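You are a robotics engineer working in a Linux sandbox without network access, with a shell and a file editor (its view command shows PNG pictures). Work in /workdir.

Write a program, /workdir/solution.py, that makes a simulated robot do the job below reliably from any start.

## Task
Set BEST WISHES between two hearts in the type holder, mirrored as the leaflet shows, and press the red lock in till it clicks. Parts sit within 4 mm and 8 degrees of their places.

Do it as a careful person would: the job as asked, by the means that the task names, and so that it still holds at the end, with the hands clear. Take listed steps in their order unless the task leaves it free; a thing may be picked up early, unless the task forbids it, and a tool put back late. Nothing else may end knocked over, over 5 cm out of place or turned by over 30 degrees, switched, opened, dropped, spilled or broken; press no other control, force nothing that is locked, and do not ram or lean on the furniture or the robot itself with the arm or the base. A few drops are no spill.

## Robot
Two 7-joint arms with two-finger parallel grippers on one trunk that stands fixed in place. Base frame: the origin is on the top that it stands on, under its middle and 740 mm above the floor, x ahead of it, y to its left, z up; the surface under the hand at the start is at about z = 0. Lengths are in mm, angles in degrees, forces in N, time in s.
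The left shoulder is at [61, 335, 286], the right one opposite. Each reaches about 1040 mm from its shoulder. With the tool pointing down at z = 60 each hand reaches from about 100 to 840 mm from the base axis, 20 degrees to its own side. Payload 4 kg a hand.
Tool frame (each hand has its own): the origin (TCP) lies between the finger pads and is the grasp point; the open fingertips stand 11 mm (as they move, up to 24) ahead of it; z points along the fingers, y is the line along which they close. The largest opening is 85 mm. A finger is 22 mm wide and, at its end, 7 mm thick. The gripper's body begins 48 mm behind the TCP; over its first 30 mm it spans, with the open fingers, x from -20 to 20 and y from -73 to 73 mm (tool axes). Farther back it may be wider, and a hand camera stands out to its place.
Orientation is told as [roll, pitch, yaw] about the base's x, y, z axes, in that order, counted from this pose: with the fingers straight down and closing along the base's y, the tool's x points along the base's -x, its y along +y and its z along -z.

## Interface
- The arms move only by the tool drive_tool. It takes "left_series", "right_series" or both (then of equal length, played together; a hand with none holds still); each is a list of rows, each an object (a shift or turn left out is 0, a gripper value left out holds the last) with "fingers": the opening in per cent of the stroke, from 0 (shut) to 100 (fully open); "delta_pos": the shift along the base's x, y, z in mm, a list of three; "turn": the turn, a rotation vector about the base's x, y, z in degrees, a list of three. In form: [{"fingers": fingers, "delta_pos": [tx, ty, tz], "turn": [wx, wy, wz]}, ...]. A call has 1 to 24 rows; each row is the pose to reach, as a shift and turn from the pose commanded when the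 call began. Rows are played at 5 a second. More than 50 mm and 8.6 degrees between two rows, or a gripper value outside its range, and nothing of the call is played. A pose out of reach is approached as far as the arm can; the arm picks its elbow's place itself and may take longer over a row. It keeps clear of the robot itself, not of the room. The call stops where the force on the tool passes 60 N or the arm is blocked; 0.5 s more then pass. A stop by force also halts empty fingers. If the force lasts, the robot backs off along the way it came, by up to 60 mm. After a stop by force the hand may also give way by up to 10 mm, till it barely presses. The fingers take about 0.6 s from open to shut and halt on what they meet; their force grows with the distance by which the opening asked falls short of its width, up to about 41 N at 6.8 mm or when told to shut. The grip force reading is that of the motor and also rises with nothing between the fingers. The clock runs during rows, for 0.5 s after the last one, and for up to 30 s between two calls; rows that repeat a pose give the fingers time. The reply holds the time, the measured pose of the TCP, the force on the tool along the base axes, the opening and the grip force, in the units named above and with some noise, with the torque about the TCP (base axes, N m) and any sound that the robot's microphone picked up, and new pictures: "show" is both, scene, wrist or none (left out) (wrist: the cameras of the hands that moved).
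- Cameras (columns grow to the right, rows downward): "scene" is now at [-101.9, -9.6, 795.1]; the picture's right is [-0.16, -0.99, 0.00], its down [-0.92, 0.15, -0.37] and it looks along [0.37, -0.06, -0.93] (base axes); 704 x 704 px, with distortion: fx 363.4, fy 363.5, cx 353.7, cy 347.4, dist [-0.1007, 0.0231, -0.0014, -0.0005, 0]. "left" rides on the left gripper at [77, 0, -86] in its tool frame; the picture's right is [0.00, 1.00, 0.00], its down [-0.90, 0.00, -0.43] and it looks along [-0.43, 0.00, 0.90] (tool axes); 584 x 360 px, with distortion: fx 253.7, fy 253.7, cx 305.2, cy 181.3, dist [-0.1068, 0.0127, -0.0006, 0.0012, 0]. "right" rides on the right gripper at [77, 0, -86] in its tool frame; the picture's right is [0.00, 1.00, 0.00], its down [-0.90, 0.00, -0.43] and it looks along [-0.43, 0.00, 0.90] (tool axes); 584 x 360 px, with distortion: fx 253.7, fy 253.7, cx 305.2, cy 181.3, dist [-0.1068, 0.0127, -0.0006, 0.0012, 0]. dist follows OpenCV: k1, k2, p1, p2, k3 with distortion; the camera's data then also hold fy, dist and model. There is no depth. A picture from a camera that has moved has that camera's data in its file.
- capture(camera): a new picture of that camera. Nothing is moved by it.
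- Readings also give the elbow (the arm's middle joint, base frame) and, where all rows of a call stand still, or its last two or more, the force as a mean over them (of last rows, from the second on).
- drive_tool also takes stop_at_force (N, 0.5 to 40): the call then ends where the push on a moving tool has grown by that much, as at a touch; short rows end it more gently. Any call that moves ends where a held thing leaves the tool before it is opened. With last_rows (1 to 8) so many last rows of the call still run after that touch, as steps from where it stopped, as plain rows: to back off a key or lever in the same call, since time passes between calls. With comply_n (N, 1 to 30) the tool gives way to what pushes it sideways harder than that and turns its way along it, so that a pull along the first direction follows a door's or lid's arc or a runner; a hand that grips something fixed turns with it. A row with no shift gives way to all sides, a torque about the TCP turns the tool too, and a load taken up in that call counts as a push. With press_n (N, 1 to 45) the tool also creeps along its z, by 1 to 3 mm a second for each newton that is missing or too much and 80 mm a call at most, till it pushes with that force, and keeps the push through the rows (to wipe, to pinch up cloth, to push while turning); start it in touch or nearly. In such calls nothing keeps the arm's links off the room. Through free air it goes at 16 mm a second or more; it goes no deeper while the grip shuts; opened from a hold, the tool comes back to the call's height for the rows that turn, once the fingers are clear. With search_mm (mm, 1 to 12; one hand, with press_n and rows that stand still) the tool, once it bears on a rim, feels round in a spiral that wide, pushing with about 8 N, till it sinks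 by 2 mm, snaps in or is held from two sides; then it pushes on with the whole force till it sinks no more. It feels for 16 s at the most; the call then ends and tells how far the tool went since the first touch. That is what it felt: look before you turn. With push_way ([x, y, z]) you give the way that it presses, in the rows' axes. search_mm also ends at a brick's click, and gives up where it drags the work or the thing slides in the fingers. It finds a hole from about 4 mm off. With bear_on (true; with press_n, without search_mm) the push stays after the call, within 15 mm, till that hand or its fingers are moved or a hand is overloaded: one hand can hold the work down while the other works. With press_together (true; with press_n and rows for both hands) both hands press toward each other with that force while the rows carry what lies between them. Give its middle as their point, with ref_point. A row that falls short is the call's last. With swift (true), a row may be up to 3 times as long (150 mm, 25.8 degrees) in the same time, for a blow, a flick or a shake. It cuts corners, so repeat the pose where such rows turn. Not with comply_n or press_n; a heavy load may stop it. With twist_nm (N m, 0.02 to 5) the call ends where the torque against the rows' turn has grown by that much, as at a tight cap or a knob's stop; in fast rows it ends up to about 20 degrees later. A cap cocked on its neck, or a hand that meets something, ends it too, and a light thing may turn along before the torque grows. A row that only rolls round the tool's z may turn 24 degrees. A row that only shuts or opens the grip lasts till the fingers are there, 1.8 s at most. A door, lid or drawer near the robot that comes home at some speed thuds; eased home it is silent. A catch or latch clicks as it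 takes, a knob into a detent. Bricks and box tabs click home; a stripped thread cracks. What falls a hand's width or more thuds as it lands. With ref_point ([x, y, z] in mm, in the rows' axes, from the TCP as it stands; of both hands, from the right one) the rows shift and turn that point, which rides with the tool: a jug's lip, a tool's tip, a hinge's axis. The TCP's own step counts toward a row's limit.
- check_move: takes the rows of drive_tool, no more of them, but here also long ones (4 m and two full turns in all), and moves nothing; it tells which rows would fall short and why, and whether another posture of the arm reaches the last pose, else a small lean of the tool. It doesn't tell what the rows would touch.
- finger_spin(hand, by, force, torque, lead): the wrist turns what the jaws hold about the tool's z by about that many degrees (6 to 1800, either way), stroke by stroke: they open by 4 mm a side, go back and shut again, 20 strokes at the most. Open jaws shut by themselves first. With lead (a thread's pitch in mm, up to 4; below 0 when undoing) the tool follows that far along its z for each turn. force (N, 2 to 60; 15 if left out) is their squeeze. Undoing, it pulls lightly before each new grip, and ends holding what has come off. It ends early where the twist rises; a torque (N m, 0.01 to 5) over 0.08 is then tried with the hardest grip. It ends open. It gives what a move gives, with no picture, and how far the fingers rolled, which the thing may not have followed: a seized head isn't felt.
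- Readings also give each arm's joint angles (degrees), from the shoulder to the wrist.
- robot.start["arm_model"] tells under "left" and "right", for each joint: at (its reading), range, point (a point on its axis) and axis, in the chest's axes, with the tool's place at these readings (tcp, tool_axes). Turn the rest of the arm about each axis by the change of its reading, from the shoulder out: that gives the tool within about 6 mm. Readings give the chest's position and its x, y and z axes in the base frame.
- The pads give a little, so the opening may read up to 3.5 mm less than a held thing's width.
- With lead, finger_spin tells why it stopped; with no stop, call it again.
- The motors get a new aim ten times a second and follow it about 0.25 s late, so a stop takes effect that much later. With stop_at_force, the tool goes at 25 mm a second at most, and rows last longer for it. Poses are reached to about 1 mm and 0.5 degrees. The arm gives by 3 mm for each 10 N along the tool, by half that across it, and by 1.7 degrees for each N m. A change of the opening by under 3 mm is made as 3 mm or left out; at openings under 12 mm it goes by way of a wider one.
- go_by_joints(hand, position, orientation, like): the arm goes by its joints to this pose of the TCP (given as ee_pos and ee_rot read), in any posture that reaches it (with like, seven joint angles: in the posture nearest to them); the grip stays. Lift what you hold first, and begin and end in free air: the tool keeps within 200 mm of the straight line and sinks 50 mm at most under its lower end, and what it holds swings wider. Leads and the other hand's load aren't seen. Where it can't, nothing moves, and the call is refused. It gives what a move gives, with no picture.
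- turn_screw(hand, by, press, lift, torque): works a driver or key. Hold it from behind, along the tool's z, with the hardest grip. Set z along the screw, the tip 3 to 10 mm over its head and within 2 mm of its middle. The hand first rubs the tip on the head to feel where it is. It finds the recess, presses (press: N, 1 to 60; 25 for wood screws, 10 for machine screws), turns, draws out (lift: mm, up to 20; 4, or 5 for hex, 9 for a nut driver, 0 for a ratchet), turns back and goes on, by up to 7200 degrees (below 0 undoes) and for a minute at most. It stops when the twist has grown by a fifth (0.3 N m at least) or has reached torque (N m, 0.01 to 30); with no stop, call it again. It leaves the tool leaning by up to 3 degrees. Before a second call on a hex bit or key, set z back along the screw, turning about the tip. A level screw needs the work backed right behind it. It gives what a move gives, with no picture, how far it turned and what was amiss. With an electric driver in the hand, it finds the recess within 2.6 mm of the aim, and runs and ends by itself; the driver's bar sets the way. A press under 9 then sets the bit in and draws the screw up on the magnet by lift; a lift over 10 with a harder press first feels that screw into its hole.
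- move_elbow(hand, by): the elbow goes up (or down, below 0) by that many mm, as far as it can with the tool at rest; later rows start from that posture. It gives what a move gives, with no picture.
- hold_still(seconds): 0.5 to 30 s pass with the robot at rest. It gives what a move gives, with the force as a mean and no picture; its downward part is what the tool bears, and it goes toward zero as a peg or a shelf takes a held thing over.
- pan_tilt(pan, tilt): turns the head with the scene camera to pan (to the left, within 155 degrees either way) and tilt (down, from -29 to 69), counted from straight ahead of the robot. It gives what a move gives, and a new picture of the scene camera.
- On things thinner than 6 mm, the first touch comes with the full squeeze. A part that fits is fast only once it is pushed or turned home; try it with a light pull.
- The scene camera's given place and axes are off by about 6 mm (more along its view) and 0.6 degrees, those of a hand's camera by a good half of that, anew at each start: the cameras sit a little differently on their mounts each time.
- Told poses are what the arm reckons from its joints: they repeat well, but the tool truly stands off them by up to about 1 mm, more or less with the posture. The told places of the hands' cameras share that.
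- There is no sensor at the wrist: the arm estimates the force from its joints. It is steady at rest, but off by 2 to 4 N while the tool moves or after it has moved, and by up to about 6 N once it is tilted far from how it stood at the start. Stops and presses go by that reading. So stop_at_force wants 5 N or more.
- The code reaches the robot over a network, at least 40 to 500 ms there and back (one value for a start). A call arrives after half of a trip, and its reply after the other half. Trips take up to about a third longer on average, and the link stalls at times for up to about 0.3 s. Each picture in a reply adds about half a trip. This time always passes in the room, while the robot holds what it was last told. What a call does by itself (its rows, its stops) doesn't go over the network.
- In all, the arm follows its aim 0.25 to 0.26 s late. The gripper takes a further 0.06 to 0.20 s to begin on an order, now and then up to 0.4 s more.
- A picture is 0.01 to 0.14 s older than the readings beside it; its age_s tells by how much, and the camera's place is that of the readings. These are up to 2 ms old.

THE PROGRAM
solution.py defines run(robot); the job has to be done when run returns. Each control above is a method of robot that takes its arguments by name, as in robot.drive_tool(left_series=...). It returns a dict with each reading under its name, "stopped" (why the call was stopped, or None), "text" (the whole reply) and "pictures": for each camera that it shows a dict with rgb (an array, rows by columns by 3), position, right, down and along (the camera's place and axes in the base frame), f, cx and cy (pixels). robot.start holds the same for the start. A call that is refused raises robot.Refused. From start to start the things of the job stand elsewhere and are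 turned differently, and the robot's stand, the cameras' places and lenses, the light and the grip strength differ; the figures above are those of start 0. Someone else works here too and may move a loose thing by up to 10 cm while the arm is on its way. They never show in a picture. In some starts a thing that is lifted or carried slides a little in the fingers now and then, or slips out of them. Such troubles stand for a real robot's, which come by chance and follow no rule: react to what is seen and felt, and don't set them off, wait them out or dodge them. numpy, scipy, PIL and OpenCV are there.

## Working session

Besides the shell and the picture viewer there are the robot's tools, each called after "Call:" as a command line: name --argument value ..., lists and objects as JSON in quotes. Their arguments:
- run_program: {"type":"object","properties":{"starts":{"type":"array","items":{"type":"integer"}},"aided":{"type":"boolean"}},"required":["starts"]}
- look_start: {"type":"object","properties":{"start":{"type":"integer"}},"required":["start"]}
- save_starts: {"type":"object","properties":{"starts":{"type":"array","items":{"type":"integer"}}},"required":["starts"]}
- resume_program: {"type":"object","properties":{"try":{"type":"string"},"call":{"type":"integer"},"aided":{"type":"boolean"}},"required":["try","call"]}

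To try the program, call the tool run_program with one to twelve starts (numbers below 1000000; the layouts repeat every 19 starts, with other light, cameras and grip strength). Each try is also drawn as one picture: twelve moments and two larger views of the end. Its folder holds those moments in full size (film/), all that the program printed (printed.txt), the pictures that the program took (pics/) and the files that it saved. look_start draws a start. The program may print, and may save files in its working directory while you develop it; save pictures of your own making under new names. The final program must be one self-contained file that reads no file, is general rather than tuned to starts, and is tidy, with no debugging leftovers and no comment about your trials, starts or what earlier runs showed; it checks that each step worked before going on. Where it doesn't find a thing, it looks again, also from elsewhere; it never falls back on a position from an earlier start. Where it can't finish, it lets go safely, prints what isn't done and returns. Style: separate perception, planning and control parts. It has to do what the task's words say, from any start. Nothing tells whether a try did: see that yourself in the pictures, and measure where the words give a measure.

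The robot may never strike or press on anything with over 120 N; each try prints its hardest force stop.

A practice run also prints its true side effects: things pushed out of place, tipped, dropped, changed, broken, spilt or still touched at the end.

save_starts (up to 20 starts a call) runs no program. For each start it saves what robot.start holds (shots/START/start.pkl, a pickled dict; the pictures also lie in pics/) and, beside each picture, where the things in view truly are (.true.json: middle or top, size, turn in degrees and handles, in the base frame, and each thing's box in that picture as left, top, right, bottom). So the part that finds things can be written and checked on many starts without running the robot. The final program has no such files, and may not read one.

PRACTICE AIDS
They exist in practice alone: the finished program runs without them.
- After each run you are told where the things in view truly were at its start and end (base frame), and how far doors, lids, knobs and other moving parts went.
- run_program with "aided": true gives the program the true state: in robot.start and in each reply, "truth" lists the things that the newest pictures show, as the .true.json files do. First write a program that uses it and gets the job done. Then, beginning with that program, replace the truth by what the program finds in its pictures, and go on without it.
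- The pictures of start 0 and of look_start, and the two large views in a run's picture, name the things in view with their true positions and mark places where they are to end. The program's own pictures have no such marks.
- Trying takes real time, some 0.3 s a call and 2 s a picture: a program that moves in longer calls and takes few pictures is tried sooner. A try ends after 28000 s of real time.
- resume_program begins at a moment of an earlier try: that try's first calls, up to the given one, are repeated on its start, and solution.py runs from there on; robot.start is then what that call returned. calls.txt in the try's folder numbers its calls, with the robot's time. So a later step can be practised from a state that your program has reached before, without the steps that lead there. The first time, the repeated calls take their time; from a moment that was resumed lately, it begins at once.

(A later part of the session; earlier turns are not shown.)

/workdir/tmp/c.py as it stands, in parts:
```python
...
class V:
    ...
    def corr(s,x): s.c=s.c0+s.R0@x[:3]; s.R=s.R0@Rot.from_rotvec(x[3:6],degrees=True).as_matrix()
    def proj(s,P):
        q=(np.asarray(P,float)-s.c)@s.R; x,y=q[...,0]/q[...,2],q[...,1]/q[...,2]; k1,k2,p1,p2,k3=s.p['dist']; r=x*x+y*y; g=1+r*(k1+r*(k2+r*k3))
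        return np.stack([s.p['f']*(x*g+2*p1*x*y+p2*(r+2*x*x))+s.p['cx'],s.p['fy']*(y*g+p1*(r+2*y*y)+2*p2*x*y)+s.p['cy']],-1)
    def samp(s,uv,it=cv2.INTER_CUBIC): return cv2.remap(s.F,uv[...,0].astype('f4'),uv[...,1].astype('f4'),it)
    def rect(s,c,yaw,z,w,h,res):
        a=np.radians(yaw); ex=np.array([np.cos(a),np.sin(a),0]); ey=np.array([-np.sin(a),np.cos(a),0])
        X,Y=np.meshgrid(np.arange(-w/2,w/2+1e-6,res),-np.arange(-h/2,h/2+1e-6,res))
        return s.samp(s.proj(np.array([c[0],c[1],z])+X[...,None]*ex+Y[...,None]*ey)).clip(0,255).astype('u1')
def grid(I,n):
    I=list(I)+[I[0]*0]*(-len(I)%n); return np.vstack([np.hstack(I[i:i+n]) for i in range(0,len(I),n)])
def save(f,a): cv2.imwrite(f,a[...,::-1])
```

View /workdir/tmp/a.png

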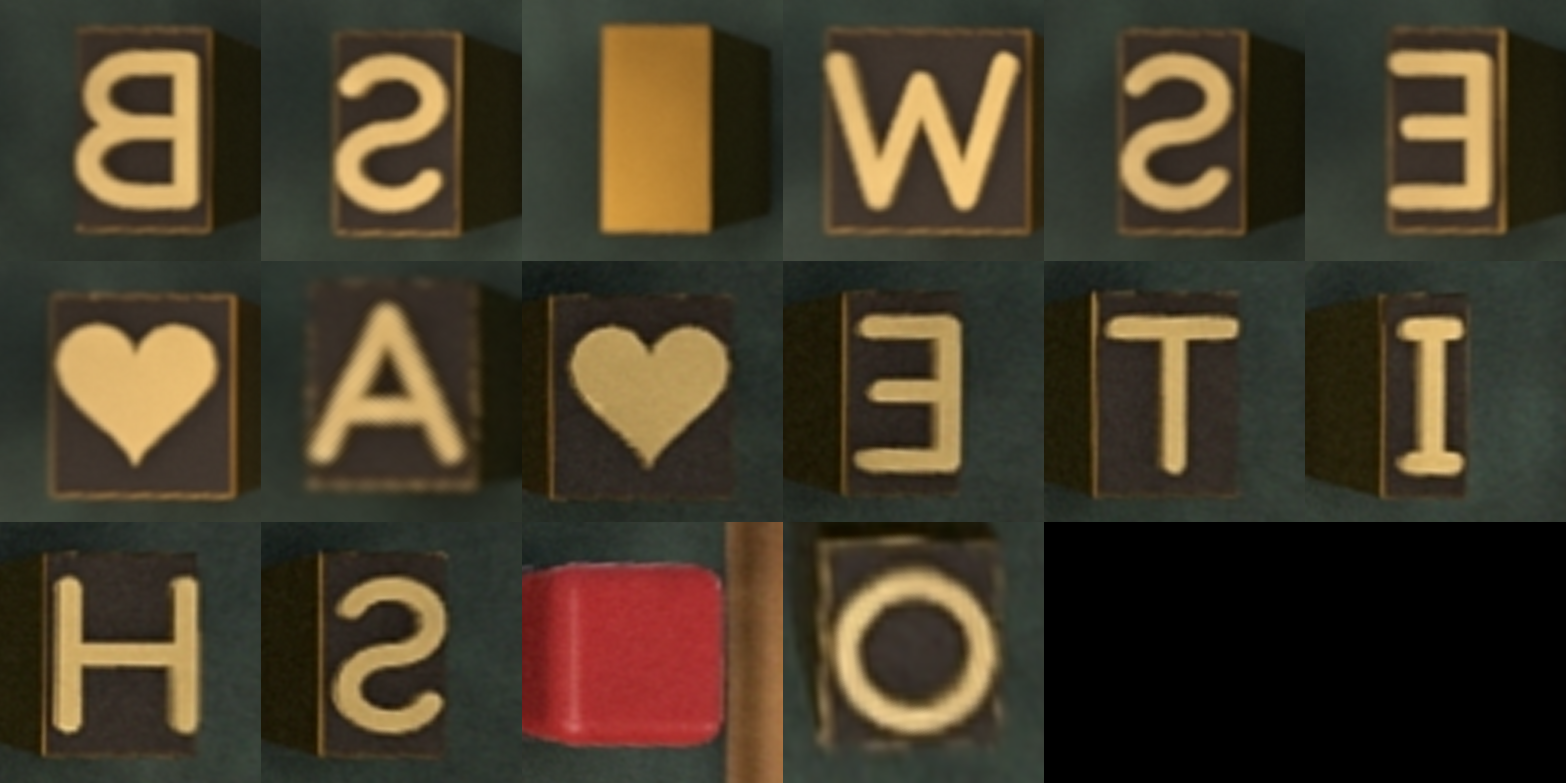

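```bash
cd /workdir; head -26 runs/006_start16/printed.txt
```

```text
arr 6.2 [-0.7 -0.1  0. ] [0.2, -0.1, 90.1] [2.1, 0.9, -1.3]
still 7.0 [-0.3  0.1  0.4] [0.2, -0.1, 90.0] [1.5, 1.0, -2.2]
still 7.9 [-0.3  0.1  0.3] [0.2, -0.1, 90.0] [1.5, 0.9, -2.3]
still 8.8 [-0.3  0.1  0.4] [0.2, -0.1, 90.0] [1.5, 0.9, -2.1]
+x 9.7 [-0.6  0.1  0.3] [0.2, -0.1, 90.0] [1.5, 0.9, -2.2]
+x 10.6 [0.3 0.2 0.6] [0.2, -0.1, 90.0] [0.3, 0.1, -1.2]
+x 11.5 [-0.1  0.1  0.5] [0.2, -0.1, 90.0] [0.3, 0.1, -1.2]
+x 12.4 [-0.4  0.1  0.5] [0.2, -0.1, 90.0] [0.3, 0.0, -1.3]
+x 13.3 [-0.7  0.1  0.5] [0.2, -0.1, 90.0] [0.3, 0.1, -1.2]
-x 14.2 [-0.4  0.1  0.5] [0.2, -0.1, 90.0] [0.3, 0.1, -1.2]
-x 15.1 [-0.1  0.1  0.5] [0.2, -0.1, 90.0] [0.2, 0.1, -1.2]
-x 15.9 [0.2 0.1 0.5] [0.2, -0.1, 90.0] [0.3, 0.1, -1.1]
-x 16.8 [0.5 0.1 0.5] [0.2, -0.1, 90.0] [0.2, 0.2, -1.2]
-x 17.7 [-0.1  0.   0.4] [0.2, -0.1, 90.0] [0.2, -0.4, -1.3]
-z 18.6 [-0.4  0.2  0.2] [0.3, -0.1, 90.0] [-0.7, 0.2, 0.2]
-z 19.5 [ 0.5 -0.2 -0.2] [0.2, -0.1, 90.0] [0.2, -0.2, 1.7]
-z 20.4 [-0.2 -0.3  0.7] [0.2, -0.1, 90.0] [0.7, 0.2, -0.9]
-z 21.3 [-0.5 -0.1  0.4] [0.2, -0.1, 90.0] [-0.7, -1.1, 0.2]
-z 22.2 [-0.6 -0.1  0.3] [0.2, -0.1, 90.0] [-1.2, -0.2, -0.7]
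up 23.1 [0.2 0.1 0.3] [0.1, 0.0, 90.0] [0.0, 0.7, -1.1]
down 24.7 [-0.6 -0.3  0.1] [0.3, -0.1, 90.0] [0.0, -0.1, 0.0]
up 25.6 [-0.1  0.   0.2] [0.1, 0.0, 90.0] [-0.9, 1.8, -1.9]
down 27.3 [-0.2 -0.3  0.1] [0.3, -0.1, 90.0] [0.3, 1.1, -0.1]
up 28.2 [0.1 0.1 0.8] [0.1, -0.1, 90.0] [1.9, 0.3, -2.4]
down 30.1 [-0.1 -0.4  0. ] [0.3, -0.1, 90.0] [0.8, 0.7, 0.4]
hold 32.8 [-0.2 -0.2  0. ] [0.2, -0.1, 90.0] [0.8, 0.7, 0.5]
```

```bash
cd /workdir; cat > tmp/gfit.py <<'E'
from c import *
import json
from scipy.special import expit
np.set_printoptions(precision=2,suppress=True,linewidth=160)
D='runs/005_start16/'
X=np.load('tmp/x16.npy')
T=json.load(open('shots/16/pics/000_scene.true.json'))['things']
def arc(cx,cy,rx,ry,a,b,n=14):
    t=np.radians(np.linspace(a,b,n)); return list(zip(cx+rx*np.cos(t),cy+ry*np.sin(t)))
def heart(a,b,c):
    t=np.linspace(0,2*np.pi,61); return [list(zip(a*np.sin(t)**3,b*(13*np.cos(t)-5*np.cos(2*t)-2*np.cos(3*t)-np.cos(4*t))/16+c))]
G={'b':([5.1,6.8,.3,4.2,3.6,3.8],lambda w,h,m,u,r,s:[[(w,-h),(w,h)]+arc(-u+r,(h+m)/2,r,(h-m)/2,90,270)+[(w,m)]+arc(-w+s,(m-h)/2,s,(h+m)/2,90,270)+[(w,-h)]]),
'e':([4,6.8,2.6],lambda w,h,m:[[(-w,h),(w,h),(w,-h),(-w,-h)],[(w,0),(-m,0)]]),
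's':([4.4,6.8,4.3,155,155,0],lambda w,h,u,a,b,m:[arc(0,(h+m)/2,u,(h-m)/2,a,-90)+arc(0,(m-h)/2,w,(h+m)/2,90,180+b)]),
't':([5.5,6.8],lambda w,h:[[(-w,h),(w,h)],[(0,h),(0,-h)]]),
'w':([8.5,6.8,4.3,4.6],lambda w,h,a,m:[[(-w,h),(-a,-h),(0,m),(a,-h),(w,h)]]),
'i':([2.2,6.8],lambda w,h:[[(-w,h),(w,h)],[(0,h),(0,-h)],[(-w,-h),(w,-h)]]),
'h':([6,6.8,0],lambda w,h,m:[[(-w,h),(-w,-h)],[(w,h),(w,-h)],[(-w,m),(w,m)]]),
'a':([6.8,6.8,-2.6],lambda w,h,m:[[(-w,-h),(0,h),(w,-h)],[(-w*(h-m)/2/h,m),(w*(h-m)/2/h,m)]]),
'o':([6.8,6.8],lambda w,h:[arc(0,0,w,h,0,360,37)]),
'heart':([8.1,8.1],lambda a,b:heart(a,b,1.3))}
def sdf(lines,P,fill):
    A=np.concatenate([np.array(l)[:-1] for l in lines]);B=np.concatenate([np.array(l)[1:] for l in lines]); d=B-A
    q=P[:,None]-A; t=np.clip((q*d).sum(2)/((d*d).sum(1)+1e-12),0,1); s=np.linalg.norm(q-t[...,None]*d,axis=2).min(1)
    if not fill: return s-1.15
    cr=((A[:,1]>P[:,1:])!=(B[:,1]>P[:,1:]))&(q[...,0]<q[...,1]*d[:,0]/(d[:,1]+1e-12))
    return np.where(cr.sum(1)%2,-s,s)
out=[]
for h in('left','right'):
    P=[t for t in T if t['size'][1]==21 and (t['centre'][1]>0)==(h=='left')]
    P.append(dict(name='letter a',centre=[378,380,0],yaw=-56,size=[18]) if h=='left' else dict(name='letter o',centre=[342,-303,0],yaw=-93,size=[18]))
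    for i,t in enumerate(P):
        k=t['name'].split()[1] if 'letter' in t['name'] else t['name'].split()[0]
        if k not in G: continue
        sh,fn=G[k]; sh=np.array(sh,float); rows=[];rays=[]
        for f in glob.glob(D+f'P{h}{i}_0*')+[D+f'T{h}{j}.pkl' for j in (2,0,1,3,4,5,6)]:
            v=V(f); v.corr(X[4:10] if h=='left' else X[10:16])
            w=t['size'][0]/2-.3; gx,gy=np.meshgrid(np.arange(-w,w+.01,.3),np.arange(-9.6,9.7,.3)); g=np.c_[gx.ravel(),gy.ravel()]
            u=v.proj([*t['centre'][:2],29])
            if not(25<u[1]<190 and 25<u[0]<560): continue
            first=not rows
            def r(y,s=None):
                W=Rot.from_euler('z',y[2],degrees=True).apply(np.c_[g,0*g[:,0]])+[y[0],y[1],29]
                u=v.proj(W); I=map_coordinates(v.F[...,:2].mean(2),[u[:,1],u[:,0]],order=1)
                m=expit(-((sdf(fn(*y[5:]),g,k=='heart') if s is None else s)-y[3])/y[4]); A=np.c_[m,m*0+1]
                c=np.linalg.lstsq(A,I,rcond=None)[0]; return (A@c-I)/I.std()
            y=least_squares(r,np.r_[t['centre'][:2],t['yaw'],0,.4],args=(sdf(fn(*sh),g,k=='heart'),),x_scale=[1,1,3,.2,.1],method='lm').x
            if first:
                s=least_squares(r,np.r_[y,sh],method='lm'); y=s.x; sh=y[5:]; print(k,t['size'][0],'shape',sh,'grow,blur',y[3:5],'rms',s.fun.std().round(2))
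                a=v.rect(y[:2],y[2],28,26,26,.1).astype(float); out.append(a.astype('u1'))
                c=a[...,0]-a[...,2]; px=np.r_[c[32:44],c[217:229]].mean(0); py=c[:,100:160].mean(1); W=int(t['size'][0]*5)
                print('    rim x',(px[130-W-10:130-W+10].argmax()-W-10)/10,(px[130+W-10:130+W+10].argmax()+W-10)/10,'y',13-py[:40].argmax()/10,-9-py[220:].argmax()/10)
            rows.append(y[:3]); rays.append((v.c,np.r_[y[:2],29]-v.c))
        A=sum(np.eye(3)-np.outer(d,d)/(d@d) for c,d in rays); b=sum((np.eye(3)-np.outer(d,d)/(d@d))@c for c,d in rays)
        print('    n',len(rows),'tri',np.linalg.solve(A,b),'true',t['centre'][:2],t['yaw'],'yaw',np.mean(rows,0)[2].round(1),'sd',np.std(rows,0))
save('tmp/a.png',grid(out,7))
E
python3 tmp/gfit.py; python3 - <<'E'
import json,glob
S=set()
for f in glob.glob('/workdir/shots/*/pics/*.true.json'):
    for t in json.load(open(f))['things']: S.add((t['name'],tuple(t['size']),tuple(t['foot_top_z'])))
for s in sorted(S): print(s)
E
```

```text
b 14.0 shape [4.89 6.67 0.26 4.07 4.05 5.  ] grow,blur [0.05 0.18] rms 0.1
    rim x -6.1 6.9 y 10.0 -10.1
    n 7 tri [325.42 351.86  28.09] true [325.0, 352.0] -65.0 yaw -65.0 sd [0.22 0.22 0.17]
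s 13.0 shape [  4.39   6.64   4.38 153.22 152.79  -0.01] grow,blur [0.04 0.19] rms 0.13
    rim x -5.8 6.3 y 10.0 -10.1
    n 7 tri [350.62 306.3   27.97] true [351.0, 306.0] -56.0 yaw -56.0 sd [0.25 0.28 0.12]
w 21.0 shape [8.33 6.56 4.33 4.57] grow,blur [0.09 0.2 ] rms 0.11
    rim x -9.7 10.4 y 10.0 -10.1
    n 4 tri [428.27 289.69  28.33] true [428.0, 290.0] -65.0 yaw -65.3 sd [0.18 0.33 0.23]
s 13.0 shape [  4.44   6.64   4.4  152.7  153.44  -0.03] grow,blur [0.03 0.18] rms 0.11
    rim x -5.8 6.4 y 10.0 -10.1
    n 4 tri [352.91 426.36  28.37] true [353.0, 426.0] -56.0 yaw -55.9 sd [0.29 0.2  0.2 ]
e 12.0 shape [3.88 6.67 2.66] grow,blur [0.04 0.2 ] rms 0.19
    rim x -5.2 5.8 y 9.9 -10.2
    n 7 tri [403.33 335.29  28.13] true [403.0, 335.0] -58.0 yaw -58.0 sd [0.18 0.31 0.22]
heart 19.0 shape [7.84 7.75] grow,blur [0.16 0.17] rms 0.11
    rim x -8.7 9.4 y 10.1 -10.0
    n 4 tri [375.76 260.66  28.03] true [376.0, 261.0] -61.0 yaw -61.4 sd [0.33 0.41 0.27]
a 18 shape [ 6.36  6.58 -2.69] grow,blur [0.14 0.29] rms 0.11
    rim x -8.1 8.2 y 9.8 -10.1
    n 4 tri [378.19 380.86  28.43] true [378, 380] -56 yaw -56.1 sd [0.19 0.13 0.13]
heart 19.0 shape [7.81 7.82] grow,blur [0.12 0.15] rms 0.08
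    rim x -9.4 8.5 y 9.9 -9.9
    n 4 tri [ 403.35 -200.08   28.37] true [404.0, -200.0] -88.0 yaw -88.1 sd [0.17 0.32 0.19]
e 12.0 shape [3.93 6.66 2.78] grow,blur [0.01 0.17] rms 0.19
    rim x -6.0 5.0 y 9.8 -10.1
    n 5 tri [ 401.69 -304.21   28.18] true [402.0, -304.0] -91.0 yaw -91.1 sd [0.16 0.24 0.13]
t 15.0 shape [5.39 6.7 ] grow,blur [-0.02  0.16] rms 0.1
    rim x -7.5 6.5 y 9.9 -10.0
    n 8 tri [ 402.58 -252.16   28.25] true [403.0, -252.0] -93.0 yaw -92.9 sd [0.2  0.25 0.14]
i 9.0 shape [1.89 6.68] grow,blur [0.01 0.18] rms 0.15
    rim x -4.5 3.6 y 9.9 -10.0
    n 3 tri [ 340.6  -355.12   28.14] true [341.0, -355.0] -91.0 yaw -91.1 sd [0.16 0.24 0.12]
h 16.0 shape [5.84 6.58 0.06] grow,blur [0.07 0.18] rms 0.15
    rim x -7.9 7.0 y 9.9 -10.0
    n 6 tri [ 342.57 -251.     28.32] true [343.0, -251.0] -93.0 yaw -93.1 sd [0.19 0.21 0.18]
s 13.0 shape [  4.42   6.67   4.39 152.98 153.02  -0.03] grow,blur [0.02 0.16] rms 0.13
    rim x -6.6 5.5 y 9.8 -10.0
    n 3 tri [ 343.64 -199.17   28.57] true [344.0, -199.0] -95.0 yaw -94.8 sd [0.11 0.2  0.09]
o 18 shape [6.85 6.69] grow,blur [0.03 0.25] rms 0.14
    rim x -8.4 8.6 y 10.2 -9.0
    n 4 tri [ 341.52 -303.01   28.16] true [342, -303] -93 yaw -91.5 sd [0.15 0.24 3.06]
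('heart type', (19.0, 21.0, 23.0), (6.0, 29.0))
('leaflet', (420.0, 193.0, 265.0), (0.0, 265.0))
('letter a type', (17.0, 21.0, 23.0), (6.0, 29.0))
('letter b type', (14.0, 21.0, 23.0), (6.0, 29.0))
('letter e type', (12.0, 21.0, 23.0), (6.0, 29.0))
('letter h type', (16.0, 21.0, 23.0), (6.0, 29.0))
('letter i type', (9.0, 21.0, 23.0), (6.0, 29.0))
('letter o type', (18.0, 21.0, 23.0), (6.0, 29.0))
('letter s type', (13.0, 21.0, 23.0), (6.0, 29.0))
('letter t type', (15.0, 21.0, 23.0), (6.0, 29.0))
('letter w type', (21.0, 21.0, 23.0), (6.0, 29.0))
('spring lock', (20.0, 21.0, 32.0), (6.0, 38.0))
('type case', (235.0, 150.0, 11.0), (0.0, 11.0))
('type holder', (239.0, 136.0, 21.0), (0.0, 21.0))
('word space', (11.0, 21.0, 20.0), (6.0, 26.0))
```

```bash
cd /workdir; cat > tmp/lfit.py <<'E'
from c import *
from scipy.ndimage import gaussian_filter
src=open('tmp/gfit.py').read().split('out=[]')[0]; exec(src)
G.update({k:(s,G[k][1]) for k,s in dict(b=[5,6.75,.27,4.15,4.1,5],e=[4,6.75,2.75],s=[4.5,6.75,4.5,153,153,0],t=[5.5,6.75],w=[8.5,6.75,4.4,4.6],i=[1.95,6.75],h=[6,6.75,0]).items()})
line='heart b e s t sp w i s h e s heart'.split(); W=dict(heart=19,b=14,e=12,s=13,t=15,sp=11,w=21,i=9,h=16)
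for f,c in(('l6',[(1399,1598),(1635,1603),(1634,1662),(1397,1661)]),('l5',[(1727,986),(1916,985),(1914,1038),(1725,1042)])):
    v=V(f'runs/003_start0/{f}.pkl'); c=np.array(c,float)-[993,1224 if f=='l6' else 612]; c=[583,359]-((c+.5)/1.7-.5)
    K=np.array([[v.p['f'],0,v.p['cx']],[0,v.p['fy'],v.p['cy']],[0,0,1]])
    n=cv2.undistortPoints(c[:,None],K,v.p['dist'])[:,0]
    H=cv2.getPerspectiveTransform(np.float32([[-119.3,30],[119.3,30],[119.3,-30],[-119.3,-30]]),np.float32(n))
    gx,gy=np.meshgrid(np.arange(-130,130.01,.2),-np.arange(-36,36.01,.2)); q=np.stack([gx,gy,gx*0+1],-1)@H.T
    a=v.samp(v.proj(q@v.R.T+v.c)); save(f'tmp/{f}.png',a.clip(0,255).astype('u1'))
    L=a[...,:2].mean(2); p=np.gradient(L[50:100].mean(0)); e=[gx[0,p.argmin()],gx[0,p.argmax()]]
    r=np.clip(a[...,0]-a[...,1]-25,0,None)*(gx<-80); print('ends',e,'lock',(r*gx)[130:230].sum()/r[130:230].sum(),'mark',(r*gx)[255:].sum()/r[255:].sum())
    x=105; o=[]
    for k in line:
        cx=x-W[k]/2; x-=W[k]
        if k=='sp': continue
        w=int(W[k]*2.5); tx,ty=np.meshgrid(np.arange(-w,w+1)*.2,-np.arange(-45,46)*.2)
        t=gaussian_filter((sdf(G[k][1](*G[k][0]),np.c_[tx.ravel(),ty.ravel()],k=='heart')<0).reshape(tx.shape).astype('f4'),6)
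        m=cv2.matchTemplate(L[125:236],t,cv2.TM_CCOEFF_NORMED).max(0); xs=gx[0,w:-w]; m[abs(xs-cx+1.5)>4]=-1
        o.append((cx,xs[m.argmax()]-cx))
    print(np.array(o).T)
E
python3 tmp/lfit.py
```

```text
ends [np.float64(-120.20000000000056), np.float64(120.39999999998577)] lock -96.41190534192953 mark -96.71930778840473
[[ 95.5  79.   66.   53.5  39.5  10.5  -4.5 -15.5 -30.  -44.  -56.5 -72.5]
 [ -1.7  -2.6  -3.8  -3.5  -5.3  -5.3  -5.3  -5.3  -5.4  -5.4  -5.3  -5.3]]
ends [np.float64(-120.20000000000056), np.float64(117.9999999999859)] lock -94.65814109051715 mark -95.07518448634245
[[ 95.5  79.   66.   53.5  39.5  10.5  -4.5 -15.5 -30.  -44.  -56.5 -72.5]
 [ -0.5  -0.8  -0.6  -0.7  -0.9  -1.3  -1.3  -0.3  -1.8  -0.8  -1.5  -2.5]]
```

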